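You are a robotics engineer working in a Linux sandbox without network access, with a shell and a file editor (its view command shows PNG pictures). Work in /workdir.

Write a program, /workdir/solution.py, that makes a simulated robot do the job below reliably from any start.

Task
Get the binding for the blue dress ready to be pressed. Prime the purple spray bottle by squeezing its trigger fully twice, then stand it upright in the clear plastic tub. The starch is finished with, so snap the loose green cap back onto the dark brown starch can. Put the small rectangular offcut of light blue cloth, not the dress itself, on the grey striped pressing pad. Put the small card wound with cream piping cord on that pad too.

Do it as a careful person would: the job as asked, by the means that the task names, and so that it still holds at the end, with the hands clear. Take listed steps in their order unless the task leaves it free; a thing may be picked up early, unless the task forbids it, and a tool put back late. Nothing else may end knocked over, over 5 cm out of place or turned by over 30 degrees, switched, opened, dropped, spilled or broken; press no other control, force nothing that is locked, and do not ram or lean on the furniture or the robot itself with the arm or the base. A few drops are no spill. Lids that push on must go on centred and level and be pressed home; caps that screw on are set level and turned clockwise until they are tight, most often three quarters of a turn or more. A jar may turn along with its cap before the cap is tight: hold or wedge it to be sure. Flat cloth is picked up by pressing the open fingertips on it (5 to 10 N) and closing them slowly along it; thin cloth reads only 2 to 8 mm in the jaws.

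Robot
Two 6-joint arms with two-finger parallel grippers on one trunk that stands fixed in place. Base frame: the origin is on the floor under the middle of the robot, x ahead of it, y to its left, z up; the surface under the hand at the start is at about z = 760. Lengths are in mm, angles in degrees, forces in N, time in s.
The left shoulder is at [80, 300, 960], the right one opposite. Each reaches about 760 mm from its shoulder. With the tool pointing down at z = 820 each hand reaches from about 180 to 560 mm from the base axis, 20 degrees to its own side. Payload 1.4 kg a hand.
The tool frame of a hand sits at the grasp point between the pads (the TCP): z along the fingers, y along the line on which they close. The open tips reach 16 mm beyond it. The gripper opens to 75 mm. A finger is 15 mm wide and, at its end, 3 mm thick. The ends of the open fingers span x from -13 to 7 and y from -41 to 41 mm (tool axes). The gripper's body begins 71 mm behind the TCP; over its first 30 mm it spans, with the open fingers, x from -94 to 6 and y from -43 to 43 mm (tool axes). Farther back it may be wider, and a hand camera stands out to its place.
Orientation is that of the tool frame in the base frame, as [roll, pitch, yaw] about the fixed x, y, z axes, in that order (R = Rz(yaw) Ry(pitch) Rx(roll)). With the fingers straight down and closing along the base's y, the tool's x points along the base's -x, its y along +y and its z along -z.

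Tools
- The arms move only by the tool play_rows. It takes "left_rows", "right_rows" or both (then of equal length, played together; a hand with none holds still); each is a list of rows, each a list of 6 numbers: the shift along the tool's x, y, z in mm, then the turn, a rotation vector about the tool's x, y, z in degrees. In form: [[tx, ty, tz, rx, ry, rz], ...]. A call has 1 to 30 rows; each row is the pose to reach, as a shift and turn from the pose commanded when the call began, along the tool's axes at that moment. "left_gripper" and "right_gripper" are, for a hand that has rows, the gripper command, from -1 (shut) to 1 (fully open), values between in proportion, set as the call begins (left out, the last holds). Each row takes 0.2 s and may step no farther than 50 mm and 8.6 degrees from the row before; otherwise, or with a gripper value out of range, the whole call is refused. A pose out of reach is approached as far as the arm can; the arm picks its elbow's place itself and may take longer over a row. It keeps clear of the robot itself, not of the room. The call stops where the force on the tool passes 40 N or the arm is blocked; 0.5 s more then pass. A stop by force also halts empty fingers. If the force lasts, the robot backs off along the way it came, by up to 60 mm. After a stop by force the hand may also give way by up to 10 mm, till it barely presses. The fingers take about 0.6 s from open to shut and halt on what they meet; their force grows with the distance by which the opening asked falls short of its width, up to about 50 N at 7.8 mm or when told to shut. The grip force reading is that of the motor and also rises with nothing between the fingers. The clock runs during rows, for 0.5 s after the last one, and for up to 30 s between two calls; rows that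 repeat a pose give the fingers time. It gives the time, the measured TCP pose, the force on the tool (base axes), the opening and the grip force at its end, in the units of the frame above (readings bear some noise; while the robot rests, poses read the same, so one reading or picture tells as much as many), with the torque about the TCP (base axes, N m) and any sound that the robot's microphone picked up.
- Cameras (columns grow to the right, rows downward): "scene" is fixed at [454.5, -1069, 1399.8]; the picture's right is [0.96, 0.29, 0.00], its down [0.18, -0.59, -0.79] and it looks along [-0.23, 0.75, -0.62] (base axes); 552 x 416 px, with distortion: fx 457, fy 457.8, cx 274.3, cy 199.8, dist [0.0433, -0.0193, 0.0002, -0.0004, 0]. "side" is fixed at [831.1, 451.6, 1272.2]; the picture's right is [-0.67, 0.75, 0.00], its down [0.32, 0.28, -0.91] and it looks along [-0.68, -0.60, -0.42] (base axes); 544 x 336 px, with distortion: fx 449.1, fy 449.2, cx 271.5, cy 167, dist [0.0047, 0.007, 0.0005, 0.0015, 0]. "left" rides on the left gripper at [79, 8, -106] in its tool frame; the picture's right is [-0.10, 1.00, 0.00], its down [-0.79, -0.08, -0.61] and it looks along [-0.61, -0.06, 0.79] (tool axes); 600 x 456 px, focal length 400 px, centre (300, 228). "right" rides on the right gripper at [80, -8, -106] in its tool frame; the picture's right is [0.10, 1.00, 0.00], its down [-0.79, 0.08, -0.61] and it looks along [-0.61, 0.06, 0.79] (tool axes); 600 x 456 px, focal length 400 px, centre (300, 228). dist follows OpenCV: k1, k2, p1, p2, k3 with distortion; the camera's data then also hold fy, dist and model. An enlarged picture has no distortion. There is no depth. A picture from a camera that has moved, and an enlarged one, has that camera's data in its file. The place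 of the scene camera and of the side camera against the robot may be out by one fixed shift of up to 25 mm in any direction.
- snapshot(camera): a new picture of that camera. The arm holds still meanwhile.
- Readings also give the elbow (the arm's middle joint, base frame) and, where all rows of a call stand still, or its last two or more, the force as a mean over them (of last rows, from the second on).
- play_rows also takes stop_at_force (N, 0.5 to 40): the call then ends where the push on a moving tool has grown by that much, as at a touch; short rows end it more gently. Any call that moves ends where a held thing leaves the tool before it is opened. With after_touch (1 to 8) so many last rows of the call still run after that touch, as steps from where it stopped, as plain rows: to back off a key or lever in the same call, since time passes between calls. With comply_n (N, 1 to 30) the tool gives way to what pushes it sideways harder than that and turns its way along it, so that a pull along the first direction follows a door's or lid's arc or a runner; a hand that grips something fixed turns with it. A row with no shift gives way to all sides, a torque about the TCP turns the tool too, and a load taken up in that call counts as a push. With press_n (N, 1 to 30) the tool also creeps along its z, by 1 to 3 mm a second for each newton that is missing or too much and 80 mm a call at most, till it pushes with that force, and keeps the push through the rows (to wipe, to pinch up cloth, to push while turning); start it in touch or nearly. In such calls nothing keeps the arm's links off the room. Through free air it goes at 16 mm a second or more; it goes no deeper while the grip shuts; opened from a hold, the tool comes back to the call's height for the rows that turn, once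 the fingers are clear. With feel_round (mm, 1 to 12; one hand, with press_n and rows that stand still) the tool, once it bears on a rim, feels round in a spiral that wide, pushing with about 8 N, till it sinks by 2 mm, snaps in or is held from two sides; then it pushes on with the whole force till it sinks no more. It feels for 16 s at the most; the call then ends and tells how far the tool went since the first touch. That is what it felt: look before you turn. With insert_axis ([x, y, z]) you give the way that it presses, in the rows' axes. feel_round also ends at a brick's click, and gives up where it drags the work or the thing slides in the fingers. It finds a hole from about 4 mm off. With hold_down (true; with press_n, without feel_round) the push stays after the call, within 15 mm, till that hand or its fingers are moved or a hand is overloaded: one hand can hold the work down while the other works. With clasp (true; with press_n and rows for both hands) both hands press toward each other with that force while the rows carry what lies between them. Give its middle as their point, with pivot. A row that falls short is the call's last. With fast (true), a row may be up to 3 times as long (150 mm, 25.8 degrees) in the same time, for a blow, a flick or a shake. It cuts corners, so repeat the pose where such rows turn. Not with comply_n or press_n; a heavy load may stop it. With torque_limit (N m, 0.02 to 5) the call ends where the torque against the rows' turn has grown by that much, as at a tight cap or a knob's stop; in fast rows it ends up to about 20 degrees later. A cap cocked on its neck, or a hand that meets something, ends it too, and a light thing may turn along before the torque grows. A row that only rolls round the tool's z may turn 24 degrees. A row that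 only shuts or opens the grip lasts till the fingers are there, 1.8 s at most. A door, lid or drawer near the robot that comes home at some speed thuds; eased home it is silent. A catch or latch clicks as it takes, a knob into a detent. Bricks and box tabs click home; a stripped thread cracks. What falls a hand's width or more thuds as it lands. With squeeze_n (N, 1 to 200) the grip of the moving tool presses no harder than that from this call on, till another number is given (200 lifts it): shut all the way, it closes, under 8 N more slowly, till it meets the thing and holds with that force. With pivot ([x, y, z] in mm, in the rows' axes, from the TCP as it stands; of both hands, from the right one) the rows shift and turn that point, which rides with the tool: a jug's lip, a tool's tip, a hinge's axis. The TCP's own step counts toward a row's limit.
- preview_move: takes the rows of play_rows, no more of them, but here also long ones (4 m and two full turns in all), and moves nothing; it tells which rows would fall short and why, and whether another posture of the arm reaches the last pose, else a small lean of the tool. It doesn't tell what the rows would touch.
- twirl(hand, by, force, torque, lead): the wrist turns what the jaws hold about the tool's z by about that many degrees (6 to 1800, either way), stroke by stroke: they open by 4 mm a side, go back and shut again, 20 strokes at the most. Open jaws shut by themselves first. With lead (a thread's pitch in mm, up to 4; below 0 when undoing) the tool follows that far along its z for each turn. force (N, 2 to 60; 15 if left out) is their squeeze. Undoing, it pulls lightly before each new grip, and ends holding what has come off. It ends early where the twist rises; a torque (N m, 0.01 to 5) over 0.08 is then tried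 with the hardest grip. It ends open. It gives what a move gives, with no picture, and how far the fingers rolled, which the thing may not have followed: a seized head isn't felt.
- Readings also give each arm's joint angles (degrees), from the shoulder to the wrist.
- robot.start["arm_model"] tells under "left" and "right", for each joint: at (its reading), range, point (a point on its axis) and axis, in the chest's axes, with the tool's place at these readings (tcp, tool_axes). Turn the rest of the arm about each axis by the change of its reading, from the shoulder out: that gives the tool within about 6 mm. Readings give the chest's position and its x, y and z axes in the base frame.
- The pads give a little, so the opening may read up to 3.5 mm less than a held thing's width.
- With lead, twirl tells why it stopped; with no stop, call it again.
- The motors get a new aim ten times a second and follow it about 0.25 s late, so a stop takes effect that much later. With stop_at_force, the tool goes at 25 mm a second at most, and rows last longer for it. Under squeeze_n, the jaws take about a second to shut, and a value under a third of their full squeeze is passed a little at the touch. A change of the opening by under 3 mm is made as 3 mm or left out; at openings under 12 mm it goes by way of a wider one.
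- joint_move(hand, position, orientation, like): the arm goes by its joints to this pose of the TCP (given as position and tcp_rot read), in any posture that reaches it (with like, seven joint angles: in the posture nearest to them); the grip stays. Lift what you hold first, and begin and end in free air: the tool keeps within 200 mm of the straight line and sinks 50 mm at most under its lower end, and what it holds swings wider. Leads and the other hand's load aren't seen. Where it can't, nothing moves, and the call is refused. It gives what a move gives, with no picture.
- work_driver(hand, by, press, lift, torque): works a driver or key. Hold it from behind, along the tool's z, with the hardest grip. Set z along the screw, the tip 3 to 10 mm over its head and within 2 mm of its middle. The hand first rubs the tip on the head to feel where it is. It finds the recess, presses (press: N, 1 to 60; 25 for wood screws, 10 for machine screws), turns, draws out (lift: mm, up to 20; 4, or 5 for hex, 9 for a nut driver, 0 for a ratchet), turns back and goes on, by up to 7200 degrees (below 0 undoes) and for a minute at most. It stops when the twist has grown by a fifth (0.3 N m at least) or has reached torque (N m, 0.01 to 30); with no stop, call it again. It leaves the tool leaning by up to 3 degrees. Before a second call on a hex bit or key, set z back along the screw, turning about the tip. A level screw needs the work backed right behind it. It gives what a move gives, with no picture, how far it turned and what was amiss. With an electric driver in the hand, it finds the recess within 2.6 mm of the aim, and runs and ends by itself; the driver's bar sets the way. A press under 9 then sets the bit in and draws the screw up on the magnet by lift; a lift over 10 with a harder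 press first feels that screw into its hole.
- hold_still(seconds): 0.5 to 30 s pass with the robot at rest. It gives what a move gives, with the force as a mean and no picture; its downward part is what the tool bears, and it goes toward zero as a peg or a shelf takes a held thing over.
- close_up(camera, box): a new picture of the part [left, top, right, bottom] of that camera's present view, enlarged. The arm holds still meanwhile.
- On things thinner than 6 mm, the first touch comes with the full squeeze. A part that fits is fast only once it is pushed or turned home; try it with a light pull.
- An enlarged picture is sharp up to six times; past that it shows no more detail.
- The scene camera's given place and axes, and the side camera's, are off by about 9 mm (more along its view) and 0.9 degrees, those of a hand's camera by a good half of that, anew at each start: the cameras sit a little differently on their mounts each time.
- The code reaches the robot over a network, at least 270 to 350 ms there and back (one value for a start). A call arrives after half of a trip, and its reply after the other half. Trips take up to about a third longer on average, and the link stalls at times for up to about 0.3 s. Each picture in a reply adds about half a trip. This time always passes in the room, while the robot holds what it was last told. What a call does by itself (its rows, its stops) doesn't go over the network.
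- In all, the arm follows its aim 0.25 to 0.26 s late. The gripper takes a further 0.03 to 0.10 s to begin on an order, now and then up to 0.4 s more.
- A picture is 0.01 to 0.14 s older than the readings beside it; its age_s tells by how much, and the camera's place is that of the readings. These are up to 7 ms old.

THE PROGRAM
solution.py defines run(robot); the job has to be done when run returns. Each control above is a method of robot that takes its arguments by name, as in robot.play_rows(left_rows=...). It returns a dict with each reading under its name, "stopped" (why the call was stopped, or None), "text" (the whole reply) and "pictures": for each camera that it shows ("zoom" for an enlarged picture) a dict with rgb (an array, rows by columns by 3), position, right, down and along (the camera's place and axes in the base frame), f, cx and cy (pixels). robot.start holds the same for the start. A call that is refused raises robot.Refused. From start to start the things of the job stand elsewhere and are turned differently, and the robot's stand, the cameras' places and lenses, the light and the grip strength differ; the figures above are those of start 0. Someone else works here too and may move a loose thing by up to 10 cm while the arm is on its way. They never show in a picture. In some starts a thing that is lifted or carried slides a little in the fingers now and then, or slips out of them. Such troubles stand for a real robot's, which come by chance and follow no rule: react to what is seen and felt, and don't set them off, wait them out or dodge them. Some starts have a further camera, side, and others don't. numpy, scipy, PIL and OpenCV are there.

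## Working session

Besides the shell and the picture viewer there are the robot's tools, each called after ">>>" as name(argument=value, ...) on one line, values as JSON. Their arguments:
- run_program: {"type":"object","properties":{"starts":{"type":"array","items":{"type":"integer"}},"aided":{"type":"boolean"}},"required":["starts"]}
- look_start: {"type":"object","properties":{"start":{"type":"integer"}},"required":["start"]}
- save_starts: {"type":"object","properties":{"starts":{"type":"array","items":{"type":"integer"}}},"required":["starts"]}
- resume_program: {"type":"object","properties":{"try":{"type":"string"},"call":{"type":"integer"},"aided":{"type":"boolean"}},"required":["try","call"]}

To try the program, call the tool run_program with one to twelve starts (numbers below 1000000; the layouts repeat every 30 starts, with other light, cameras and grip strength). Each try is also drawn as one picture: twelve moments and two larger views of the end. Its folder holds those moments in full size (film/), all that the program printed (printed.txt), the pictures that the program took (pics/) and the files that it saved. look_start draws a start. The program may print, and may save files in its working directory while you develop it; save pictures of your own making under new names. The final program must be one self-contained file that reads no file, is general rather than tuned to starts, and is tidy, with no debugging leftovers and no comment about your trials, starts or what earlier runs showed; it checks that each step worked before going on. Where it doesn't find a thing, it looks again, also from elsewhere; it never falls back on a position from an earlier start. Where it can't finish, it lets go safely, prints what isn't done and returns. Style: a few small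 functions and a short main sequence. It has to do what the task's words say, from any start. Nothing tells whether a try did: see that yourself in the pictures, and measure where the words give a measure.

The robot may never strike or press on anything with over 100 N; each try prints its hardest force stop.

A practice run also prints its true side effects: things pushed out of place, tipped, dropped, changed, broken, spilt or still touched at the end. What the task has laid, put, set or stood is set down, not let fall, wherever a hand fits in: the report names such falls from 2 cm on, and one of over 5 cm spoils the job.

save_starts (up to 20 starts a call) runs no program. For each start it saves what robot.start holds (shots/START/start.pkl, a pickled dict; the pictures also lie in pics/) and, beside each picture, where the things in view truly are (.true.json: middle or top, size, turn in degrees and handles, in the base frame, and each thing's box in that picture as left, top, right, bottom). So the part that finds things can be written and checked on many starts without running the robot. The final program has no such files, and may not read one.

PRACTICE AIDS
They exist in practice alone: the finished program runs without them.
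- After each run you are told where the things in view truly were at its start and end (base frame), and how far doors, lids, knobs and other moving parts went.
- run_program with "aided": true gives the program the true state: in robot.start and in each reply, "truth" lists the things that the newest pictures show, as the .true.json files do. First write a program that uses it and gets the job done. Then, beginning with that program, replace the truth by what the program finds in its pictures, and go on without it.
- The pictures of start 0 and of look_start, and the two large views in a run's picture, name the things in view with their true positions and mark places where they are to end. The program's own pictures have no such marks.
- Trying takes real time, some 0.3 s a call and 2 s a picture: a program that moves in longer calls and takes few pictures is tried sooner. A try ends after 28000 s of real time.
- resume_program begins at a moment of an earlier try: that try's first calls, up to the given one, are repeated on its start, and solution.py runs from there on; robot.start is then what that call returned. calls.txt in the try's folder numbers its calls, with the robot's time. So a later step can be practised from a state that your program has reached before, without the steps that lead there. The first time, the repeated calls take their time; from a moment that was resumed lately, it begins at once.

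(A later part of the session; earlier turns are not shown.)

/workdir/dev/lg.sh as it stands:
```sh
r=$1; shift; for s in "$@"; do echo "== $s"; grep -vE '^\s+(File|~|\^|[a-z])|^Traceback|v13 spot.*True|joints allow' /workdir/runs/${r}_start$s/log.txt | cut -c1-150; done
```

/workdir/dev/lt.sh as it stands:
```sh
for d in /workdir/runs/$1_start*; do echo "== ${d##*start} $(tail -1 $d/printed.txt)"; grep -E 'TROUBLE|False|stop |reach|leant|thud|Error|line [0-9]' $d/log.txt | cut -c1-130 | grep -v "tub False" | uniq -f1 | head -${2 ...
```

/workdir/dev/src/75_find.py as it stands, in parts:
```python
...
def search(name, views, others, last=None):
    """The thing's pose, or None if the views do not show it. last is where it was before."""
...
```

>>> run_program(starts=[152,163,164,165,166,167,168,169,170,171,172,173])

```text
start 152: the program ran to its end; ended at 483 s after 210 calls; force stops 0; side effects: none; picture: runs/026_start152/film.png
truly, at the start (base frame, mm): small spray bottle middle [512.0, 42.0, 861.0], turned -124.0 degrees; small spray bottle trigger middle [529.0, 66.0, 918.0], turned to -0.0 degrees (shut 0.0, open 20.0); notions tub top [460.0, 230.0, 764.0], turned -4.0 degrees; starch can middle [398.0, 1.0, 823.0], turned 113.0 degrees; blue offcut middle [655.0, -104.0, 761.0], its own corners [[568.0, -164.0, 761.0], [735.0, -159.0, 767.0], [741.0, -54.0, 760.0], [574.0, -57.0, 760.0]], 100% lying open; pressing pad top [533.0, -310.0, 781.0], turned 0.0 degrees; card of piping cord middle [447.0, -89.0, 775.0], turned -95.0 degrees; spray button middle [398.0, 1.0, 891.0], slid to -0.0 (shut 0.0, open 2.0); marker pen middle [400.0, 550.0, 769.0], turned -90.0 degrees; starch can cap middle [390.0, 90.0, 777.0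], turned -90.0 degrees; notions tub middle [460.0, 230.0, 785.0], turned 0.0 degrees; pressing pad middle [533.0, -310.0, 772.0], turned 0.0 degrees; purple clip jaw middle [400.0, 748.0, 772.0], turned to -0.0 degrees (shut 0.0, open 32.0); fabric clip middle [400.0, 747.0, 764.0], turned -90.0 degrees
truly, at the end (base frame, mm): small spray bottle middle [469.0, 227.0, 865.0], turned 180.0 degrees; small spray bottle trigger middle [499.0, 227.0, 921.0], turned to -0.0 degrees (shut 0.0, open 20.0); notions tub top [460.0, 230.0, 763.0], turned -4.0 degrees; starch can middle [397.0, 2.0, 823.0], turned 114.0 degrees; blue offcut middle [560.0, -305.0, 787.0], its own corners [[479.0, -362.0, 784.0], [625.0, -350.0, 784.0], [629.0, -246.0, 780.0], [519.0, -270.0, 781.0]], 78% lying open; pressing pad top [533.0, -310.0, 781.0], turned 0.0 degrees; card of piping cord middle [461.0, -237.0, 794.0], turned -102.0 degrees; notions tub middle [460.0, 230.0, 785.0], turned 0.0 degrees; starch can cap middle [397.0, 2.0, 884.0], turned -75.0 degrees; marker pen middle [400.0, 550.0, 769.0], turned -90.0 degrees; pressing pad middle [533.0, -310.0, 772.0], turned 0.0 degrees
truly, parts that move: small spray bottle trigger turns from 0 (shut) to 20 (open) degrees: -0 at the start, -0 to 20 on the way, -0 at the end; spray button slides from 0 (shut) to 2 (open) mm: -0 at the start, -0 to -0 on the way, -0 at the end; purple clip jaw turns from 0 (shut) to 32 (open) degrees: -0 at the start, -0 to -0 on the way, -0 at the end; bobbin cover slides from 0 (shut) to 38 (open) mm: 0 at the start, 0 to 0 on the way, 0 at the end; start button slides from 0 (shut) to 2 (open) mm: -0 at the start, -0 to -0 on the way, -0 at the end; stitch pattern dial turns from 0 (shut)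 to 90 (open) degrees: 0 at the start, 0 to 0 on the way, 0 at the end; stitch length dial turns from 0 (shut) to 180 (open) degrees: 0 at the start, 0 to 0 on the way, 0 at the end; reverse lever slides from 0 (shut) to 12 (open) mm: -0 at the start, -0 to -0 on the way, -0 at the end
All done.

start 163: the program ran to its end; ended at 443 s after 203 calls; force stops 0; side effects: none; picture: runs/026_start163/film.png
truly, at the start (base frame, mm): small spray bottle middle [477.0, -59.0, 861.0], turned 91.0 degrees; small spray bottle trigger middle [478.0, -89.0, 918.0], turned to -0.0 degrees (shut 0.0, open 20.0); notions tub top [460.0, 180.0, 764.0], turned -4.0 degrees; starch can middle [391.0, -41.0, 823.0], turned 152.0 degrees; blue offcut middle [655.0, -154.0, 761.0], its own corners [[568.0, -214.0, 761.0], [735.0, -209.0, 767.0], [741.0, -104.0, 760.0], [574.0, -107.0, 760.0]], 100% lying open; pressing pad top [533.0, -360.0, 781.0], turned 0.0 degrees; card of piping cord middle [389.0, -147.0, 775.0], turned -72.0 degrees; spray button middle [391.0, -41.0, 891.0], slid to -0.0 (shut 0.0, open 2.0); starch can cap middle [390.0, 40.0, 777.0], turned -90.0 degrees; notions tub middle [460.0, 180.0, 785.0], turned 0.0 degrees; pressing pad middle [533.0, -360.0, 772.0], turned 0.0 degrees
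truly, at the end (base frame, mm): small spray bottle middle [469.0, 177.0, 865.0], turned 179.0 degrees; small spray bottle trigger middle [499.0, 177.0, 921.0], turned to -0.0 degrees (shut 0.0, open 20.0); notions tub top [460.0, 180.0, 763.0], turned -4.0 degrees; starch can middle [391.0, -41.0, 823.0], turned 152.0 degrees; blue offcut middle [563.0, -362.0, 787.0], its own corners [[482.0, -361.0, 782.0], [630.0, -399.0, 789.0], [643.0, -322.0, 781.0], [514.0, -327.0, 781.0]], 68% lying open; pressing pad top [533.0, -360.0, 781.0], turned 0.0 degrees; card of piping cord middle [421.0, -285.0, 794.0], turned -103.0 degrees; spray button middle [391.0, -41.0, 891.0], slid to -0.0 (shut 0.0, open 2.0); starch can cap middle [391.0, -41.0, 884.0], turned -90.0 degrees; notions tub middle [460.0, 180.0, 785.0], turned 0.0 degrees; marker pen middle [400.0, 500.0, 769.0], turned -90.0 degrees; pressing pad middle [533.0, -360.0, 772.0], turned 0.0 degrees
truly, parts that move: small spray bottle trigger turns from 0 (shut) to 20 (open) degrees: -0 at the start, -0 to 20 on the way, -0 at the end; spray button slides from 0 (shut) to 2 (open) mm: -0 at the start, -0 to -0 on the way, -0 at the end; top desk pedestal drawer slides from 0 (shut) to 455 (open) mm: 0 at the start, 0 to 0 on the way, 0 at the end; bobbin cover slides from 0 (shut) to 38 (open) mm: 0 at the start, 0 to 0 on the way, 0 at the end; middle desk pedestal drawer slides from 0 (shut) to 455 (open) mm: 0 at the start, 0 to 0 on the way, 0 at the end; start button slides from 0 (shut) to 2 (open) mm: -0 at the start, -0 to -0 on the way, -0 at the end; stitch pattern dial turns from 0 (shut) to 90 (open) degrees: 0 at the start, 0 to 0 on the way, 0 at the end; stitch length dial turns from 0 (shut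) to 180 (open) degrees: 0 at the start, 0 to 0 on the way, 0 at the end
Trouble: the arm does not reach that far.
All done.

start 164: the program ran to its end; ended at 386 s after 175 calls; force stops 0; side effects: none; picture: runs/026_start164/film.png
truly, at the start (base frame, mm): small spray bottle middle [489.0, 164.0, 861.0], turned 8.0 degrees; small spray bottle trigger middle [459.0, 160.0, 918.0], turned to -0.0 degrees (shut 0.0, open 20.0); notions tub top [460.0, 280.0, 764.0], turned -4.0 degrees; starch can middle [379.0, 53.0, 823.0], turned 131.0 degrees; blue offcut middle [655.0, -54.0, 761.0], its own corners [[568.0, -114.0, 761.0], [735.0, -109.0, 767.0], [741.0, -4.0, 760.0], [574.0, -7.0, 760.0]], 100% lying open; pressing pad top [533.0, -260.0, 781.0], turned 0.0 degrees; card of piping cord middle [476.0, 55.0, 775.0], turned -148.0 degrees; spray button middle [379.0, 53.0, 891.0], slid to -0.0 (shut 0.0, open 2.0); marker pen middle [400.0, 600.0, 769.0], turned -90.0 degrees; starch can cap middle [390.0, 140.0, 777.0], turned -90.0 degrees; notions tub middle [460.0, 280.0, 785.0], turned 0.0 degrees; pressing pad middle [533.0, -260.0, 772.0], turned 0.0 degrees; purple clip jaw middle [400.0, 798.0, 772.0], turned to -0.0 degrees (shut 0.0, open 32.0); fabric clip middle [400.0, 797.0, 764.0], turned -90.0 degrees
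truly, at the end (base frame, mm): small spray bottle middle [440.0, 285.0, 865.0], turned -3.0 degrees; small spray bottle trigger middle [410.0, 286.0, 921.0], turned to -0.0 degrees (shut 0.0, open 20.0); notions tub top [460.0, 280.0, 763.0], turned -4.0 degrees; starch can middle [380.0, 53.0, 823.0], turned 131.0 degrees; blue offcut middle [577.0, -252.0, 787.0], its own corners [[527.0, -256.0, 782.0], [624.0, -283.0, 782.0], [660.0, -209.0, 780.0], [531.0, -244.0, 782.0]], 71% lying open; pressing pad top [533.0, -260.0, 781.0], turned 0.0 degrees; card of piping cord middle [457.0, -187.0, 794.0], turned -148.0 degrees; starch can cap middle [380.0, 53.0, 884.0], turned -129.0 degrees; notions tub middle [460.0, 280.0, 785.0], turned 0.0 degrees; pressing pad middle [533.0, -260.0, 772.0], turned 0.0 degrees
truly, parts that move: small spray bottle trigger turns from 0 (shut) to 20 (open) degrees: -0 at the start, -0 to 20 on the way, -0 at the end; spray button slides from 0 (shut) to 2 (open) mm: -0 at the start, -0 to -0 on the way, -0 at the end; purple clip jaw turns from 0 (shut) to 32 (open) degrees: -0 at the start, -0 to -0 on the way, -0 at the end; top desk pedestal drawer slides from 0 (shut) to 455 (open) mm: 0 at the start, 0 to 0 on the way, 0 at the end; bobbin cover slides from 0 (shut) to 38 (open) mm: 0 at the start, 0 to 0 on the way, 0 at the end; middle desk pedestal drawer slides from 0 (shut) to 455 (open) mm: 0 at the start, 0 to 0 on the way, 0 at the end; stitch pattern dial turns from 0 (shut) to 90 (open) degrees: 0 at the start, 0 to 0 on the way, 0 at the end; stitch length dial turns from 0 (shut) to 180 (open) degrees: 0 at the start, 0 to 0 on the way, 0 at the end
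All done.

start 165: the program ran to its end; ended at 410 s after 174 calls; force stops 0; side effects: none; picture: runs/026_start165/film.png
truly, at the start (base frame, mm): small spray bottle middle [441.0, 177.0, 861.0], turned -178.0 degrees; small spray bottle trigger middle [471.0, 179.0, 918.0], turned to -0.0 degrees (shut 0.0, open 20.0); notions tub top [410.0, 280.0, 764.0], turned -4.0 degrees; starch can middle [387.0, 38.0, 823.0], turned 127.0 degrees; blue offcut middle [604.0, -53.0, 762.0], its own corners [[515.0, -109.0, 761.0], [682.0, -109.0, 767.0], [690.0, -5.0, 760.0], [532.0, -8.0, 782.0]], 100% lying open; pressing pad top [483.0, -260.0, 781.0], turned 0.0 degrees; card of piping cord middle [498.0, -34.0, 775.0], turned -110.0 degrees; spray button middle [387.0, 38.0, 891.0], slid to -0.0 (shut 0.0, open 2.0); marker pen middle [350.0, 600.0, 769.0], turned -90.0 degrees; starch can cap middle [340.0, 140.0, 777.0], turned -90.0 degrees; pressing pad middle [483.0, -260.0, 772.0], turned 0.0 degrees; notions tub middle [410.0, 280.0, 785.0], turned 0.0 degrees; purple clip jaw middle [350.0, 798.0, 772.0], turned to -0.0 degrees (shut 0.0, open 32.0); fabric clip middle [350.0, 797.0, 764.0], turned -90.0 degrees
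truly, at the end (base frame, mm): small spray bottle middle [417.0, 278.0, 865.0], turned -180.0 degrees; small spray bottle trigger middle [447.0, 278.0, 921.0], turned to -0.0 degrees (shut 0.0, open 20.0); notions tub top [410.0, 280.0, 763.0], turned -4.0 degrees; starch can middle [387.0, 38.0, 823.0], turned 127.0 degrees; blue offcut middle [504.0, -250.0, 788.0], its own corners [[414.0, -251.0, 783.0], [566.0, -297.0, 788.0], [566.0, -198.0, 780.0], [491.0, -236.0, 781.0]], 64% lying open; pressing pad top [483.0, -260.0, 781.0], turned 0.0 degrees; card of piping cord middle [370.0, -187.0, 794.0], turned -111.0 degrees; notions tub middle [410.0, 280.0, 785.0], turned 0.0 degrees; spray button middle [387.0, 38.0, 891.0], slid to -0.0 (shut 0.0, open 2.0); starch can cap middle [387.0, 38.0, 884.0], turned -76.0 degrees; pressing pad middle [483.0, -260.0, 772.0], turned 0.0 degrees; marker pen middle [350.0, 600.0, 769.0], turned -90.0 degrees
truly, parts that move: small spray bottle trigger turns from 0 (shut) to 20 (open) degrees: -0 at the start, -0 to 20 on the way, -0 at the end; spray button slides from 0 (shut) to 2 (open) mm: -0 at the start, -0 to -0 on the way, -0 at the end; purple clip jaw turns from 0 (shut) to 32 (open) degrees: -0 at the start, -0 to -0 on the way, -0 at the end; bobbin cover slides from 0 (shut) to 38 (open) mm: 0 at the start, 0 to 0 on the way, 0 at the end; start button slides from 0 (shut) to 2 (open) mm: -0 at the start, -0 to -0 on the way, -0 at the end
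All done.

start 166: the program ran to its end; ended at 406 s after 171 calls; force stops 0; side effects: none; picture: runs/026_start166/film.png
truly, at the start (base frame, mm): small spray bottle middle [455.0, 171.0, 861.0], turned 0.0 degrees; small spray bottle trigger middle [425.0, 171.0, 918.0], turned to -0.0 degrees (shut 0.0, open 20.0); notions tub top [410.0, 280.0, 764.0], turned -4.0 degrees; starch can middle [438.0, 59.0, 823.0], turned 177.0 degrees; blue offcut middle [605.0, -54.0, 761.0], its own corners [[518.0, -113.0, 761.0], [685.0, -109.0, 767.0], [691.0, -4.0, 760.0], [524.0, -7.0, 760.0]], 100% lying open; pressing pad top [483.0, -260.0, 781.0], turned 0.0 degrees; card of piping cord middle [339.0, -22.0, 775.0], turned 175.0 degrees; spray button middle [438.0, 59.0, 891.0], slid to -0.0 (shut 0.0, open 2.0); marker pen middle [350.0, 600.0, 769.0], turned -90.0 degrees; starch can cap middle [340.0, 140.0, 777.0], turned -90.0 degrees; notions tub middle [410.0, 280.0, 785.0], turned 0.0 degrees; pressing pad middle [483.0, -260.0, 772.0], turned 0.0 degrees; purple clip jaw middle [350.0, 798.0, 772.0], turned to -0.0 degrees (shut 0.0, open 32.0)
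truly, at the end (base frame, mm): small spray bottle middle [404.0, 276.0, 865.0], turned -1.0 degrees; small spray bottle trigger middle [374.0, 276.0, 921.0], turned to -0.0 degrees (shut 0.0, open 20.0); notions tub top [410.0, 280.0, 763.0], turned -4.0 degrees; starch can middle [440.0, 59.0, 823.0], turned 177.0 degrees; blue offcut middle [521.0, -252.0, 786.0], its own corners [[454.0, -256.0, 783.0], [594.0, -301.0, 783.0], [597.0, -195.0, 780.0], [475.0, -242.0, 781.0]], 76% lying open; pressing pad top [483.0, -260.0, 781.0], turned 0.0 degrees; card of piping cord middle [375.0, -185.0, 794.0], turned 114.0 degrees; notions tub middle [410.0, 280.0, 785.0], turned 0.0 degrees; spray button middle [440.0, 59.0, 891.0], slid to -0.0 (shut 0.0, open 2.0); starch can cap middle [440.0, 59.0, 884.0], turned -150.0 degrees; pressing pad middle [483.0, -260.0, 772.0], turned 0.0 degrees; marker pen middle [350.0, 600.0, 769.0], turned -90.0 degrees
truly, parts that move: small spray bottle trigger turns from 0 (shut) to 20 (open) degrees: -0 at the start, -0 to 20 on the way, -0 at the end; spray button slides from 0 (shut) to 2 (open) mm: -0 at the start, -0 to -0 on the way, -0 at the end; purple clip jaw turns from 0 (shut) to 32 (open) degrees: -0 at the start, -0 to -0 on the way, -0 at the end; stitch length dial turns from 0 (shut) to 180 (open) degrees: 0 at the start, 0 to 0 on the way, 0 at the end
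All done.

start 167: the program ran to its end; ended at 427 s after 198 calls; force stops 0; side effects: none; picture: runs/026_start167/film.png
truly, at the start (base frame, mm): small spray bottle middle [478.0, 163.0, 861.0], turned -10.0 degrees; small spray bottle trigger middle [448.0, 169.0, 918.0], turned to -0.0 degrees (shut 0.0, open 20.0); notions tub top [460.0, 280.0, 764.0], turned -4.0 degrees; starch can middle [449.0, 59.0, 823.0], turned 50.0 degrees; blue offcut middle [655.0, -54.0, 761.0], its own corners [[568.0, -114.0, 761.0], [735.0, -109.0, 767.0], [741.0, -4.0, 760.0], [574.0, -7.0, 760.0]], 100% lying open; pressing pad top [533.0, -260.0, 781.0], turned 0.0 degrees; card of piping cord middle [527.0, -36.0, 775.0], turned -14.0 degrees; spray button middle [449.0, 59.0, 891.0], slid to -0.0 (shut 0.0, open 2.0); starch can cap middle [390.0, 140.0, 777.0], turned -90.0 degrees; notions tub middle [460.0, 280.0, 785.0], turned 0.0 degrees; pressing pad middle [533.0, -260.0, 772.0], turned 0.0 degrees; marker pen middle [400.0, 600.0, 769.0], turned -90.0 degrees
truly, at the end (base frame, mm): small spray bottle middle [449.0, 280.0, 865.0], turned 0.0 degrees; small spray bottle trigger middle [419.0, 280.0, 921.0], turned to -0.0 degrees (shut 0.0, open 20.0); notions tub top [460.0, 280.0, 763.0], turned -4.0 degrees; starch can middle [449.0, 59.0, 823.0], turned 50.0 degrees; blue offcut middle [558.0, -249.0, 789.0], its own corners [[476.0, -249.0, 781.0], [622.0, -289.0, 789.0], [636.0, -210.0, 780.0], [534.0, -202.0, 796.0]], 71% lying open; pressing pad top [533.0, -260.0, 781.0], turned 0.0 degrees; card of piping cord middle [417.0, -184.0, 794.0], turned -14.0 degrees; notions tub middle [460.0, 280.0, 785.0], turned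 0.0 degrees; spray button middle [449.0, 59.0, 891.0], slid to -0.0 (shut 0.0, open 2.0); starch can cap middle [449.0, 59.0, 884.0], turned -73.0 degrees
truly, parts that move: small spray bottle trigger turns from 0 (shut) to 20 (open) degrees: -0 at the start, -0 to 20 on the way, -0 at the end; spray button slides from 0 (shut) to 2 (open) mm: -0 at the start, -0 to -0 on the way, -0 at the end; bobbin cover slides from 0 (shut) to 38 (open) mm: 0 at the start, 0 to 0 on the way, 0 at the end; start button slides from 0 (shut) to 2 (open) mm: -0 at the start, -0 to -0 on the way, -0 at the end; presser foot lever turns from 0 (shut) to 20 (open) degrees: 15.2 at the start, 15.2 to 15.2 on the way, 15.2 at the end; stitch length dial turns from 0 (shut) to 180 (open) degrees: 0 at the start, 0 to 0 on the way, 0 at the end
All done.

start 168: the program ran to its end; ended at 450 s after 200 calls; force stops 0; side effects: none; picture: runs/026_start168/film.png
truly, at the start (base frame, mm): small spray bottle middle [533.0, 96.0, 861.0], turned 50.0 degrees; small spray bottle trigger middle [514.0, 73.0, 918.0], turned to -0.0 degrees (shut 0.0, open 20.0); notions tub top [460.0, 230.0, 764.0], turned -4.0 degrees; starch can middle [374.0, -1.0, 823.0], turned -66.0 degrees; blue offcut middle [655.0, -104.0, 761.0], its own corners [[568.0, -164.0, 761.0], [735.0, -159.0, 767.0], [741.0, -54.0, 760.0], [574.0, -57.0, 760.0]], 100% lying open; pressing pad top [533.0, -310.0, 781.0], turned 0.0 degrees; card of piping cord middle [492.0, -108.0, 775.0], turned 20.0 degrees; spray button middle [374.0, -1.0, 891.0], slid to -0.0 (shut 0.0, open 2.0); marker pen middle [400.0, 550.0, 769.0], turned -90.0 degrees; starch can cap middle [390.0, 90.0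, 777.0], turned -90.0 degrees; pressing pad middle [533.0, -310.0, 772.0], turned 0.0 degrees; notions tub middle [460.0, 230.0, 785.0], turned 0.0 degrees
truly, at the end (base frame, mm): small spray bottle middle [453.0, 227.0, 865.0], turned 0.0 degrees; small spray bottle trigger middle [423.0, 227.0, 921.0], turned to -0.0 degrees (shut 0.0, open 20.0); notions tub top [460.0, 230.0, 763.0], turned -4.0 degrees; starch can middle [374.0, -1.0, 823.0], turned -66.0 degrees; blue offcut middle [562.0, -309.0, 790.0], its own corners [[470.0, -339.0, 789.0], [630.0, -345.0, 783.0], [641.0, -280.0, 786.0], [543.0, -266.0, 781.0]], 69% lying open; pressing pad top [533.0, -310.0, 781.0], turned 0.0 degrees; card of piping cord middle [461.0, -237.0, 795.0], turned 20.0 degrees; spray button middle [374.0, -1.0, 891.0], slid to -0.0 (shut 0.0, open 2.0); starch can cap middle [374.0, -1.0, 884.0], turned -134.0 degrees; notions tub middle [460.0, 230.0, 785.0], turned 0.0 degrees; marker pen middle [400.0, 550.0, 769.0], turned -90.0 degrees; pressing pad middle [533.0, -310.0, 772.0], turned 0.0 degrees
truly, parts that move: small spray bottle trigger turns from 0 (shut) to 20 (open) degrees: -0 at the start, -0 to 20 on the way, -0 at the end; spray button slides from 0 (shut) to 2 (open) mm: -0 at the start, -0 to -0 on the way, -0 at the end; bobbin cover slides from 0 (shut) to 38 (open) mm: 0 at the start, 0 to 0 on the way, 0 at the end; middle desk pedestal drawer slides from 0 (shut) to 455 (open) mm: 0 at the start, 0 to 0 on the way, 0 at the end; stitch length dial turns from 0 (shut) to 180 (open) degrees: 0 at the start, 0 to 0 on the way, 0 at the end
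All done.

start 169: the program ran to its end; ended at 391 s after 173 calls; force stops 0; side effects: none; picture: runs/026_start169/film.png
truly, at the start (base frame, mm): small spray bottle middle [481.0, 66.0, 861.0], turned -11.0 degrees; small spray bottle trigger middle [452.0, 71.0, 918.0], turned to -0.0 degrees (shut 0.0, open 20.0); notions tub top [410.0, 180.0, 764.0], turned -4.0 degrees; starch can middle [320.0, -58.0, 823.0], turned 25.0 degrees; blue offcut middle [605.0, -154.0, 761.0], its own corners [[518.0, -214.0, 761.0], [685.0, -209.0, 767.0], [691.0, -104.0, 760.0], [524.0, -107.0, 760.0]], 100% lying open; pressing pad top [483.0, -360.0, 781.0], turned 0.0 degrees; card of piping cord middle [451.0, -99.0, 775.0], turned 0.0 degrees; spray button middle [320.0, -58.0, 891.0], slid to -0.0 (shut 0.0, open 2.0); marker pen middle [350.0, 500.0, 769.0], turned -90.0 degrees; starch can cap middle [340.0, 40.0, 777.0], turned -90.0 degrees; purple clip jaw middle [350.0, 698.0, 772.0], turned to -0.0 degrees (shut 0.0, open 32.0); fabric clip middle [350.0, 697.0, 764.0], turned -90.0 degrees; pressing pad middle [483.0, -360.0, 772.0], turned 0.0 degrees; notions tub middle [410.0, 180.0, 785.0], turned 0.0 degrees
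truly, at the end (base frame, mm): small spray bottle middle [404.0, 175.0, 865.0], turned -1.0 degrees; small spray bottle trigger middle [374.0, 176.0, 921.0], turned to -0.0 degrees (shut 0.0, open 20.0); notions tub top [410.0, 180.0, 763.0], turned -4.0 degrees; starch can middle [320.0, -58.0, 823.0], turned 24.0 degrees; blue offcut middle [512.0, -349.0, 786.0], its own corners [[451.0, -381.0, 782.0], [575.0, -389.0, 782.0], [590.0, -296.0, 781.0], [466.0, -335.0, 781.0]], 85% lying open; pressing pad top [483.0, -360.0, 781.0], turned 0.0 degrees; card of piping cord middle [407.0, -285.0, 794.0], turned 1.0 degrees; starch can cap middle [320.0, -58.0, 884.0], turned -117.0 degrees; notions tub middle [410.0, 180.0, 785.0], turned 0.0 degrees; marker pen middle [350.0, 500.0, 769.0], turned -90.0 degrees; pressing pad middle [483.0, -360.0, 772.0], turned 0.0 degrees
truly, parts that move: small spray bottle trigger turns from 0 (shut) to 20 (open) degrees: -0 at the start, -0 to 20 on the way, -0 at the end; spray button slides from 0 (shut) to 2 (open) mm: -0 at the start, -0 to -0 on the way, -0 at the end; purple clip jaw turns from 0 (shut) to 32 (open) degrees: -0 at the start, -0 to -0 on the way, -0 at the end; bobbin cover slides from 0 (shut) to 38 (open) mm: 0 at the start, 0 to 0 on the way, 0 at the end; reverse lever slides from 0 (shut) to 12 (open) mm: -0 at the start, -0 to -0 on the way, -0 at the end; presser foot lever turns from 0 (shut) to 20 (open) degrees: 14 at the start, 14 to 14 on the way, 14 at the end; stitch pattern dial turns from 0 (shut) to 90 (open) degrees: 0 at the start, 0 to 0 on the way, 0 at the end; stitch length dial turns from 0 (shut) to 180 (open) degrees: 0 at the start, 0 to 0 on the way, 0 at the end
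All done.

start 170: the program ran to its end; ended at 445 s after 197 calls; force stops 0; side effects: none; picture: runs/026_start170/film.png
truly, at the start (base frame, mm): small spray bottle middle [495.0, 55.0, 861.0], turned 99.0 degrees; small spray bottle trigger middle [499.0, 25.0, 918.0], turned to -0.0 degrees (shut 0.0, open 20.0); notions tub top [460.0, 280.0, 764.0], turned -4.0 degrees; starch can middle [415.0, 44.0, 823.0], turned 71.0 degrees; blue offcut middle [655.0, -54.0, 761.0], its own corners [[568.0, -114.0, 761.0], [735.0, -109.0, 767.0], [741.0, -4.0, 760.0], [574.0, -7.0, 760.0]], 100% lying open; pressing pad top [533.0, -260.0, 781.0], turned 0.0 degrees; card of piping cord middle [422.0, -61.0, 775.0], turned 91.0 degrees; spray button middle [415.0, 44.0, 891.0], slid to -0.0 (shut 0.0, open 2.0); starch can cap middle [390.0, 140.0, 777.0], turned -90.0 degrees; notions tub middle [460.0, 280.0, 785.0], turned 0.0 degrees; pressing pad middle [533.0, -260.0, 772.0], turned 0.0 degrees
truly, at the end (base frame, mm): small spray bottle middle [471.0, 278.0, 865.0], turned 180.0 degrees; small spray bottle trigger middle [501.0, 278.0, 921.0], turned to -0.0 degrees (shut 0.0, open 20.0); notions tub top [460.0, 280.0, 763.0], turned -4.0 degrees; starch can middle [416.0, 45.0, 823.0], turned 71.0 degrees; blue offcut middle [569.0, -267.0, 786.0], its own corners [[491.0, -239.0, 782.0], [649.0, -285.0, 782.0], [653.0, -251.0, 782.0], [501.0, -231.0, 785.0]], 59% lying open; pressing pad top [533.0, -260.0, 781.0], turned 0.0 degrees; card of piping cord middle [426.0, -186.0, 794.0], turned 91.0 degrees; spray button middle [416.0, 45.0, 891.0], slid to -0.0 (shut 0.0, open 2.0); starch can cap middle [416.0, 45.0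, 884.0], turned -76.0 degrees; notions tub middle [460.0, 280.0, 785.0], turned 0.0 degrees
truly, parts that move: small spray bottle trigger turns from 0 (shut) to 20 (open) degrees: -0 at the start, -0 to 20 on the way, -0 at the end; spray button slides from 0 (shut) to 2 (open) mm: -0 at the start, -0 to -0 on the way, -0 at the end; top desk pedestal drawer slides from 0 (shut) to 455 (open) mm: 0 at the start, 0 to 0 on the way, 0 at the end; bobbin cover slides from 0 (shut) to 38 (open) mm: 0 at the start, 0 to 0 on the way, 0 at the end; start button slides from 0 (shut) to 2 (open) mm: -0 at the start, -0 to -0 on the way, -0 at the end; middle desk pedestal drawer slides from 0 (shut) to 455 (open) mm: 0 at the start, 0 to 0 on the way, 0 at the end; stitch pattern dial turns from 0 (shut) to 90 (open) degrees: 0 at the start, 0 to 0 on the way, 0 at the end; stitch length dial turns from 0 (shut) to 180 (open) degrees: 0 at the start, 0 to 0 on the way, 0 at the end
All done.

start 171: the program ran to its end; ended at 427 s after 197 calls; force stops 0; side effects: none; picture: runs/026_start171/film.png
truly, at the start (base frame, mm): small spray bottle middle [467.0, 72.0, 861.0], turned 23.0 degrees; small spray bottle trigger middle [440.0, 61.0, 918.0], turned to -0.0 degrees (shut 0.0, open 20.0); notions tub top [410.0, 180.0, 764.0], turned -4.0 degrees; starch can middle [453.0, -63.0, 823.0], turned 145.0 degrees; blue offcut middle [605.0, -154.0, 761.0], its own corners [[518.0, -214.0, 761.0], [685.0, -209.0, 767.0], [691.0, -104.0, 760.0], [524.0, -107.0, 760.0]], 100% lying open; pressing pad top [483.0, -360.0, 781.0], turned 0.0 degrees; card of piping cord middle [341.0, -81.0, 775.0], turned 125.0 degrees; spray button middle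 [453.0, -63.0, 891.0], slid to -0.0 (shut 0.0, open 2.0); marker pen middle [350.0, 500.0, 769.0], turned -90.0 degrees; starch can cap middle [340.0, 40.0, 777.0], turned -90.0 degrees; purple clip jaw middle [350.0, 698.0, 772.0], turned to -0.0 degrees (shut 0.0, open 32.0); fabric clip middle [350.0, 697.0, 764.0], turned -90.0 degrees; pressing pad middle [483.0, -360.0, 772.0], turned 0.0 degrees; notions tub middle [410.0, 180.0, 785.0], turned 0.0 degrees
truly, at the end (base frame, mm): small spray bottle middle [405.0, 176.0, 865.0], turned -1.0 degrees; small spray bottle trigger middle [375.0, 177.0, 921.0], turned to -0.0 degrees (shut 0.0, open 20.0); notions tub top [410.0, 180.0, 763.0], turned -4.0 degrees; starch can middle [453.0, -63.0, 823.0], turned 145.0 degrees; blue offcut middle [518.0, -345.0, 785.0], its own corners [[438.0, -379.0, 782.0], [585.0, -382.0, 782.0], [594.0, -287.0, 780.0], [466.0, -330.0, 781.0]], 88% lying open; pressing pad top [483.0, -360.0, 781.0], turned 0.0 degrees; card of piping cord middle [374.0, -288.0, 794.0], turned 96.0 degrees; notions tub middle [410.0, 180.0, 785.0], turned 0.0 degrees; marker pen middle [350.0, 500.0, 769.0], turned -90.0 degrees; spray button middle [453.0, -63.0, 891.0], slid to -0.0 (shut 0.0, open 2.0); starch can cap middle [453.0, -63.0, 884.0], turned -123.0 degrees; pressing pad middle [483.0, -360.0, 772.0], turned 0.0 degrees
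truly, parts that move: small spray bottle trigger turns from 0 (shut) to 20 (open) degrees: -0 at the start, -0 to 20 on the way, -0 at the end; spray button slides from 0 (shut) to 2 (open) mm: -0 at the start, -0 to -0 on the way, -0 at the end; purple clip jaw turns from 0 (shut) to 32 (open) degrees: -0 at the start, -0 to -0 on the way, -0 at the end; bobbin cover slides from 0 (shut) to 38 (open) mm: 0 at the start, 0 to 0 on the way, 0 at the end; start button slides from 0 (shut) to 2 (open) mm: -0 at the start, -0 to -0 on the way, -0 at the end; reverse lever slides from 0 (shut) to 12 (open) mm: -0 at the start, -0 to -0 on the way, -0 at the end; stitch pattern dial turns from 0 (shut) to 90 (open) degrees: 0 at the start, 0 to 0 on the way, 0 at the end; stitch length dial turns from 0 (shut) to 180 (open) degrees: 0 at the start, 0 to 0 on the way, 0 at the end
All done.

start 172: the program ran to its end; ended at 430 s after 189 calls; force stops 0; side effects: none; picture: runs/026_start172/film.png
truly, at the start (base frame, mm): small spray bottle middle [457.0, 150.0, 861.0], turned 135.0 degrees; small spray bottle trigger middle [478.0, 129.0, 918.0], turned to -0.0 degrees (shut 0.0, open 20.0); notions tub top [410.0, 280.0, 764.0], turned -4.0 degrees; starch can middle [379.0, 3.0, 823.0], turned -96.0 degrees; blue offcut middle [605.0, -54.0, 761.0], its own corners [[518.0, -114.0, 761.0], [685.0, -109.0, 767.0], [691.0, -4.0, 760.0], [524.0, -7.0, 760.0]], 100% lying open; pressing pad top [483.0, -260.0, 781.0], turned 0.0 degrees; card of piping cord middle [461.0, -30.0, 775.0], turned 97.0 degrees; spray button middle [379.0, 3.0, 891.0], slid to -0.0 (shut 0.0, open 2.0); marker pen middle [350.0, 600.0, 769.0], turned -90.0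 degrees; starch can cap middle [340.0, 140.0, 777.0], turned -90.0 degrees; notions tub middle [410.0, 280.0, 785.0], turned 0.0 degrees; pressing pad middle [483.0, -260.0, 772.0], turned 0.0 degrees; purple clip jaw middle [350.0, 798.0, 772.0], turned to -0.0 degrees (shut 0.0, open 32.0); fabric clip middle [350.0, 797.0, 764.0], turned -90.0 degrees
truly, at the end (base frame, mm): small spray bottle middle [422.0, 276.0, 865.0], turned 180.0 degrees; small spray bottle trigger middle [452.0, 276.0, 921.0], turned to -0.0 degrees (shut 0.0, open 20.0); notions tub top [410.0, 280.0, 763.0], turned -4.0 degrees; starch can middle [379.0, 2.0, 823.0], turned -96.0 degrees; blue offcut middle [519.0, -251.0, 785.0], its own corners [[428.0, -299.0, 783.0], [594.0, -302.0, 789.0], [599.0, -199.0, 780.0], [472.0, -243.0, 782.0]], 88% lying open; pressing pad top [483.0, -260.0, 781.0], turned 0.0 degrees; card of piping cord middle [412.0, -183.0, 794.0], turned 99.0 degrees; notions tub middle [410.0, 280.0, 785.0], turned 0.0 degrees; starch can cap middle [379.0, 2.0, 884.0], turned -61.0 degrees; pressing pad middle [483.0, -260.0, 772.0], turned 0.0 degrees; marker pen middle [350.0, 600.0, 769.0], turned -90.0 degrees
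truly, parts that move: small spray bottle trigger turns from 0 (shut) to 20 (open) degrees: -0 at the start, -0 to 20 on the way, -0 at the end; spray button slides from 0 (shut) to 2 (open) mm: -0 at the start, -0 to -0 on the way, -0 at the end; purple clip jaw turns from 0 (shut) to 32 (open) degrees: -0 at the start, -0 to -0 on the way, -0 at the end; bobbin cover slides from 0 (shut) to 38 (open) mm: 0 at the start, 0 to 0 on the way, 0 at the end; start button slides from 0 (shut) to 2 (open) mm: -0 at the start, -0 to -0 on the way, -0 at the end; reverse lever slides from 0 (shut) to 12 (open) mm: -0 at the start, -0 to -0 on the way, -0 at the end; stitch pattern dial turns from 0 (shut) to 90 (open) degrees: 0 at the start, 0 to 0 on the way, 0 at the end; stitch length dial turns from 0 (shut) to 180 (open) degrees: 0 at the start, 0 to 0 on the way, 0 at the end
All done.

start 173: the program ran to its end; ended at 433 s after 199 calls; force stops 0; side effects: none; picture: runs/026_start173/film.png
truly, at the start (base frame, mm): small spray bottle middle [460.0, 84.0, 861.0], turned -89.0 degrees; small spray bottle trigger middle [459.0, 114.0, 918.0], turned to -0.0 degrees (shut 0.0, open 20.0); notions tub top [360.0, 230.0, 764.0], turned -4.0 degrees; starch can middle [364.0, 22.0, 823.0], turned 105.0 degrees; blue offcut middle [556.0, -103.0, 761.0], its own corners [[469.0, -163.0, 761.0], [636.0, -158.0, 766.0], [642.0, -54.0, 760.0], [475.0, -56.0, 760.0]], 100% lying open; pressing pad top [433.0, -310.0, 781.0], turned 0.0 degrees; card of piping cord middle [438.0, -114.0, 775.0], turned -168.0 degrees; spray button middle [364.0, 22.0, 891.0], slid to -0.0 (shut 0.0, open 2.0); starch can cap middle [290.0, 90.0, 777.0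], turned -90.0 degrees; notions tub middle [360.0, 230.0, 785.0], turned 0.0 degrees; pressing pad middle [433.0, -310.0, 772.0], turned 0.0 degrees
truly, at the end (base frame, mm): small spray bottle middle [354.0, 224.0, 865.0], turned -1.0 degrees; small spray bottle trigger middle [324.0, 225.0, 921.0], turned to -0.0 degrees (shut 0.0, open 20.0); notions tub top [360.0, 230.0, 763.0], turned -4.0 degrees; starch can middle [364.0, 22.0, 823.0], turned 105.0 degrees; blue offcut middle [450.0, -306.0, 786.0], its own corners [[351.0, -327.0, 782.0], [507.0, -300.0, 781.0], [538.0, -295.0, 781.0], [423.0, -250.0, 780.0]], 69% lying open; pressing pad top [433.0, -310.0, 781.0], turned 0.0 degrees; card of piping cord middle [324.0, -235.0, 794.0], turned -167.0 degrees; notions tub middle [360.0, 230.0, 785.0], turned 0.0 degrees; starch can cap middle [364.0, 22.0, 884.0], turned -120.0 degrees; pressing pad middle [433.0, -310.0, 772.0], turned 0.0 degrees; marker pen middle [300.0, 550.0, 769.0], turned -90.0 degrees
truly, parts that move: small spray bottle trigger turns from 0 (shut) to 20 (open) degrees: -0 at the start, -0 to 20 on the way, -0 at the end; spray button slides from 0 (shut) to 2 (open) mm: -0 at the start, -0 to -0 on the way, -0 at the end; bobbin cover slides from 0 (shut) to 38 (open) mm: 0 at the start, 0 to 0 on the way, 0 at the end; start button slides from 0 (shut) to 2 (open) mm: -0 at the start, -0 to -0 on the way, -0 at the end; presser foot lever turns from 0 (shut) to 20 (open) degrees: 14.1 at the start, 14.1 to 14.1 on the way, 14.1 at the end; reverse lever slides from 0 (shut) to 12 (open) mm: -0 at the start, -0 to -0 on the way, -0 at the end; stitch pattern dial turns from 0 (shut) to 90 (open) degrees: 0 at the start,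 0 to 0 on the way, 0 at the end; stitch length dial turns from 0 (shut) to 180 (open) degrees: 0 at the start, 0 to 0 on the way, 0 at the end
All done.
```

```bash
cd /workdir/dev; cp -r src src_026; bash lt.sh 026; bash lg.sh 026 163 | head -70
```

```text
== 152 All done.
396 v48 spot offcut 2 False 0.65 
418 v51 glance right card False [447.7 -89.8 760. ] y85 l0.0 0.0
== 163 All done.
== 164 All done.
== 165 All done.
== 166 All done.
== 167 All done.
367 v48 spot offcut 2 False 0.69 
== 168 All done.
== 169 All done.
== 170 All done.
== 171 All done.
== 172 All done.
== 173 All done.
== 163
68 plan bottle left tilt 50 [-31.  41. -24. -50.  42.  48.] [469.2 -49.9 760. ] y165 l0.0
90 v14 glance left bottle True [468.3 -48.5 760.5] y90 l0.0 0.35
94 v15 glance left bottle True [468.2 -48.8 760.4] y90 l0.1 0.36
103   grip 23.8 34.9
110 v16 hold bottle 23.8 [137.5   0.6 115.7] [463.4 -42.  772.4] y165 l1.3 0.54
118 v17 hold bottle 23.8 [137.9   0.5 114.6] [467.7 -50.6 772.2] y165 l0.7 0.54
121 v17 hold bottle 23.8 [137.9   0.5 114.6] [469.9 -51.  761.3] y165 l0.3 
127 v18 glance left bottle True [467.  -49.4 761.8] y165 l0.4 0.43
136 v19 glance left bottle True [472.9 -50.5 761.1] y165 l0.2 0.66
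141 v20 glance left bottle True [472.4 -50.7 761.8] y164 l0.2 0.71
150    heard: click
150   grip 52.9 28.7
152 v21 glance left bottle True [473.1 -49.8 762.6] y168 l1.7 0.67
159    heard: click
159   grip 53.2 28.5
160 v22 glance left bottle True [468.  -45.4 762. ] y179 l0.3 0.64
178 v24 spot bottle 2 True 0.72 [465.9 -44.4 760. ] y179 l0.0
178 ## prime_bottle True
201 v26 spot tub 2 True 0.76 [452.1 180.1 760. ] y180 l0.0
201 plan bottle left tilt 50 [-47.  34. -13. -61. -33. -33.] [452.1 180.1 764. ] y180 l0.0
208 v27 glance left bottle True [464.1 -43.4 761.1] y-180 l0.1 0.48
213 v28 glance left bottle True [466.8 -43.3 759.8] y180 l0.4 0.34
219   grip 23.8 35.0
227 v29 hold bottle 23.8 [138.6  -0.1 117.3] [447.  180.2 843.1] y179 l1.1 0.5
227 v30 glance left tub False [452.1 180.1 760. ] y180 l0.0 0.0
234 v32 spot tub 2 True 0.87 [450.3 176.9 760. ] y179 l0.0
246 v33 hold bottle 23.8 [138.4  -0.1 117.4] [451.6 177.2 843.1] y179 l0.2 0.51
250 v33 hold bottle 23.8 [138.4  -0.1 117.4] [452.7 177.7 763.9] y179 l0.3 
268 v35 spot bottle 2 True 0.62 [451. 176. 764.] y179 l0.0
268 v35 spot tub 2 True 0.85 [450.9 179.1 760. ] y180 l0.0
268 ## stow_bottle True
268 plan cap right tilt 10 [ 56.  51. -12. -42.  10. -94.] [382.9 -40.7 866. ] y0 l0.0
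283 v36 glance right cap True [381.   41.1 760.6] y0 l0.1 0.77
288 v37 glance right cap True [381.1  41.8 760.1] y0 l0.1 0.82
297   grip 40.9 22.6
301 v38 hold cap 40.6 [-8.  -0.1 21.9] [338.8 -14.8 908.5] y0 l0.3 0.65
301 v39 glance right can True [382.6 -40.2 759.5] y0 l0.0 0.31
304 v40 hold cap 40.6 [-8.  -0.  21.9] [337.1 -17.2 908.4] y0 l0.7 0.63
304 v40 glance right can True [382.4 -40.5 759.5] y0 l0.0 0.3
307 v41 hold cap 40.6 [-8.1 -0.1 21.9] [360.6 -26.2 911.9] y0 l0.4 0.66
307 v41 glance right can True [382.2 -40.3 759.8] y0 l0.0 0.29
310 v42 hold cap 40.6 [-8.1 -0.1 21.9] [380.5 -39.8 907.8] y-0 l0.1 0.68
310 v42 glance right can True [382.3 -40.4 759.9] y0 l0.2 0.27
313 v43 hold cap 44.2 [-7.7 -0.4 21.4] [382.1 -39.1 880.9] y-0 l0.3 0.69
313 v43 glance right can True [382.6 -40.5 759.3] y0 l0.3 0.29
321   press 3 [-0.5  0.1  0.8] [-1.1 -2.   2.3] 44.2
322   press 6 [-1.1 -0.1  0.1] [-2.7 -3.   4.3] 44.2
324   press 10 [-1.2  0.5 -0.1] [ 1.2  0.4 11.1] 44.2
325    heard: snap
325   press 14 [-1.6  0.6 -1. ] [-1.   1.2 13.4] 44.2
342 v45 spot cap 2 True 0.65 [382.  -41.6 867.5] y-0 l0.0
342 ## cap_can True
342 pinch right [ 575.8 -156.   777. ] y-172 l155.0 [ 572.9 -156.4  947.7] y-172 l145.0
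355   press 8  [7.1 1.8 8. ] 33.6
359   grip 2.2 8.0
360   grip 1.7 32.2
392 v48 spot offcut 2 True 0.65 [ 567.3 -354.3  781. ] 10528
392 v48 spot pad 2 True 0.85 [ 523.3 -359.3  760. ] y-0 l0.0
392 ## lay_offcut True
392 plan card right tilt 30 [ 18.  31.  23. -57. -30. -88.] [ 413.7 -283.7  781. ] y77 l0.0
399 v49 glance right card True [ 380.2 -144.5  756.6] y107 l0.0 0.75
404 v50 glance right card True [ 380.5 -145.   757.5] y108 l0.0 0.69
408   grip 59.4 12.9
413 v51 hold card 59.4 [ 8.   0.  18.2] [ 412.4 -281.9  795.6] y78 l0.1 0.69
416 v52 hold card 59.4 [ 8.   0.  18.2] [ 414.7 -283.   796.6] y78 l0.4 0.69
418 v52 hold card 59.4 [ 8.   0.  18.2] [ 413.  -282.9  778.8] y77 l0.3 
436 v54 spot card 2 True 0.71 [ 410.4 -284.   781. ] y77 l0.0
436 v54 spot pad 2 True 0.79 [ 522.8 -361.2  760. ] y-1 l0.0
436 ## lay_card True
```

```bash
cd /workdir/dev; cat > q1.py <<'E'
import glob,re
for f in sorted(glob.glob('/workdir/runs/0[12][1469]_start*/log.txt')):
    if f.split('/')[-2][:3]<'019': continue
    L=open(f).read().split('\n')
    idx=[i for i,l in enumerate(L) if 'heard: click' in l]
    if not idx: continue
    out=[]
    for l in L[idx[0]-1:idx[-1]+4]:
        m=re.search(r'(glance \w+ bottle \w+|spot bottle).*? y(-?\d+) l([\d.]+)',l)
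        if m: out.append(f"y{m.group(2)}/l{m.group(3)}"+('' if 'True' in l else '!'))
        m=re.search(r'grip ([\d.]+)',l)
        if m: out.append('g'+m.group(1))
    print(f.split('/')[-2],len(idx),*out)
E
python q1.py; cat v5.py
```

```text
019_start113 2 y0/l0.6 g52.3 y0/l0.6 g52.0 y0/l0.6 y-0/l0.0
019_start114 2 y0/l0.5 g52.0 y-0/l0.4 g52.0 y-0/l0.6 y-0/l0.0
019_start115 2 y-1/l0.7 g52.1 y-2/l0.5 g51.9 y-2/l0.5 y-2/l0.0
019_start116 2 y164/l0.1 g51.4 y165/l0.4 g50.2 y165/l0.4 y166/l0.0
019_start117 2 y-6/l0.1 g52.2 y-5/l0.1 g51.6 y-6/l0.3 y-6/l0.0
019_start118 2 y1/l0.6 g52.5 y1/l0.5 g52.2 y0/l1.0 y-0/l0.0
019_start119 2 y1/l0.5 g51.9 y1/l0.5 g51.9 y1/l0.5 y0/l0.0
019_start121 2 y-178/l0.3 g52.0 y-177/l0.4 g51.9 y-176/l0.4 y-176/l0.0
019_start122 2 y179/l0.2 g52.3 y180/l0.2 g52.1 y-179/l0.1 y-179/l0.0
019_start127 2 y-169/l0.3 g52.1 y-168/l0.3 g52.7 y-168/l0.3 y-167/l0.0
019_start135 2 y-178/l0.2 g52.4 y-177/l0.1 g52.4 y-177/l0.2 y-177/l0.0
019_start138 2 y1/l0.5 g53.0 y1/l0.6 g52.8 y-1/l0.5 y-1/l0.0
021_start140 2 y179/l0.4 g52.3 y-180/l0.3 g51.8 y-179/l0.4 y-178/l0.0
021_start141 2 y-0/l0.4 g52.0 y-1/l0.3 g51.5 y-1/l0.8 y-1/l0.0
021_start142 2 y-180/l0.1 g52.3 y-179/l0.1 g52.1 y-179/l0.1 y-179/l0.0
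021_start143 2 y0/l0.3 g52.6 y-0/l0.3 g53.0 y-3/l0.5 y-3/l0.0
021_start144 2 y1/l0.5 g52.4 y-0/l0.4 g52.2 y-0/l0.5 y-0/l0.0
021_start145 2 y-0/l0.5 g51.7 y-0/l0.8 g53.0 y-2/l0.6 y-2/l0.0
021_start146 2 y165/l0.3 g52.8 y170/l0.5 g52.6 y173/l0.4 y173/l0.0
021_start147 2 y-5/l0.2 g52.7 y-6/l0.4 g52.4 y-7/l0.3 y-7/l0.0
021_start148 2 y1/l0.4 g52.8 y0/l0.5 g52.6 y-1/l1.0 y-1/l0.0
021_start149 2 y-15/l0.6 g51.8 y-16/l0.6 g48.0 y-14/l3.5 y-2/l0.0
021_start150 2 y21/l0.2 g51.3 y21/l0.6 g51.6 y20/l0.3 y19/l0.0
021_start151 2 y-178/l0.3 g52.2 y-176/l0.1 g52.8 y-172/l0.2 y-172/l0.0
024_start147 2 y-5/l0.2 g52.1 y-5/l0.6 g52.9 y-7/l0.8 y-8/l0.0
024_start152 2 y-177/l0.5 g51.5 y-173/l0.4 g51.5 y-172/l0.1
024_start153 2 y179/l0.2 g52.4 y-180/l0.3 g52.4 y-179/l0.2 y-179/l0.0
024_start154 2 y-15/l0.4 g51.4 y-15/l0.4 g51.8 y-15/l0.5 y-15/l0.0
024_start155 2 y-164/l0.6 g52.1 y-164/l0.8 g52.5 y-164/l0.8 y-164/l0.0
024_start156 2 y-121/l0.2 g51.9 y-121/l0.2 g52.1 y-121/l0.2 y-122/l0.0
024_start157 2 y-169/l0.3 g52.8 y-165/l0.0 g52.5 y-163/l0.1 y-162/l0.0
024_start158 2 y180/l0.1 g51.9 y180/l0.4 g52.3 y-180/l0.1 y-179/l0.0
024_start159 2 y179/l0.3 g51.9 y180/l0.3 g52.4 y-179/l0.8 y-178/l0.0
024_start160 2 y180/l0.2 g51.7 y-179/l0.1 g51.7 y-179/l0.1 y-179/l0.0
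024_start161 2 y1/l0.3 g52.4 y-0/l0.3 g51.7 y-1/l0.3 y-1/l0.0
024_start162 2 y1/l0.5 g51.9 y-0/l0.4 g51.9 y-1/l0.9 y-1/l0.0
026_start152 2 y-180/l0.1 g52.6 y-178/l0.1 g52.5 y-178/l0.2 y-177/l0.0
026_start163 2 y164/l0.2 g52.9 y168/l1.7 g53.2 y179/l0.3 y179/l0.0
026_start164 2 y8/l0.5 g52.8 y6/l0.4 g52.2 y5/l0.4 y5/l0.0
026_start165 2 y-178/l0.5 g51.8 y-177/l0.6 g52.0 y-177/l0.6 y-176/l0.0
026_start166 2 y-0/l0.5 g52.0 y-1/l0.4 g52.4 y-3/l0.5 y-4/l0.0
026_start167 2 y0/l0.4 g51.5 y-0/l0.5 g51.7 y-0/l0.5 y-1/l0.0
026_start168 2 y-0/l0.6 g52.1 y0/l0.9 g52.1 y0/l1.2 y-2/l0.0
026_start169 2 y-10/l0.5 g52.4 y-16/l0.5 g52.6 y-19/l0.6 y-20/l0.0
026_start170 2 y180/l0.3 g52.7 y-180/l0.4 g52.7 y-177/l0.4 y-176/l0.0
026_start171 2 y-2/l0.5 g52.0 y-4/l0.2 g51.8 y-11/l0.2 y-12/l0.0
026_start172 2 y180/l0.3 g52.0 y-180/l0.2 g52.0 y-178/l0.4 y-178/l0.0
026_start173 2 y0/l0.4 g52.5 y-0/l0.4 g52.8 y-3/l0.4 y-4/l0.0
from lib import *
import sys
ims=[];L=[]
for a in sys.argv[3:]:
    s,ks=a.split(':'); V=logged(f'{sys.argv[1]}_start{s}')
    for k in ks.split(','):
        if k[0]=='z': ims.append([p for p in runpics(f'{sys.argv[1]}_start{s}') if p['cam'] not in('left','right','scene','side')][int(k[1:])]['rgb'])
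        else:
            v=V[int(k.strip('cr'))]; P=dict(v.d['poses'])
            if v.d['load'] in SHAPES: P[v.d['load']]=v.d['tool']@v.d['hold']
            ims.append(classes(v) if 'c' in k else v.rgb if 'r' in k else draw(v,P))
        L.append(f'{s}:{k}')
w=int(sys.argv[2]); save('s.png',sheet(ims,min(len(ims),1800//w),w,int(w*.76),L))
```

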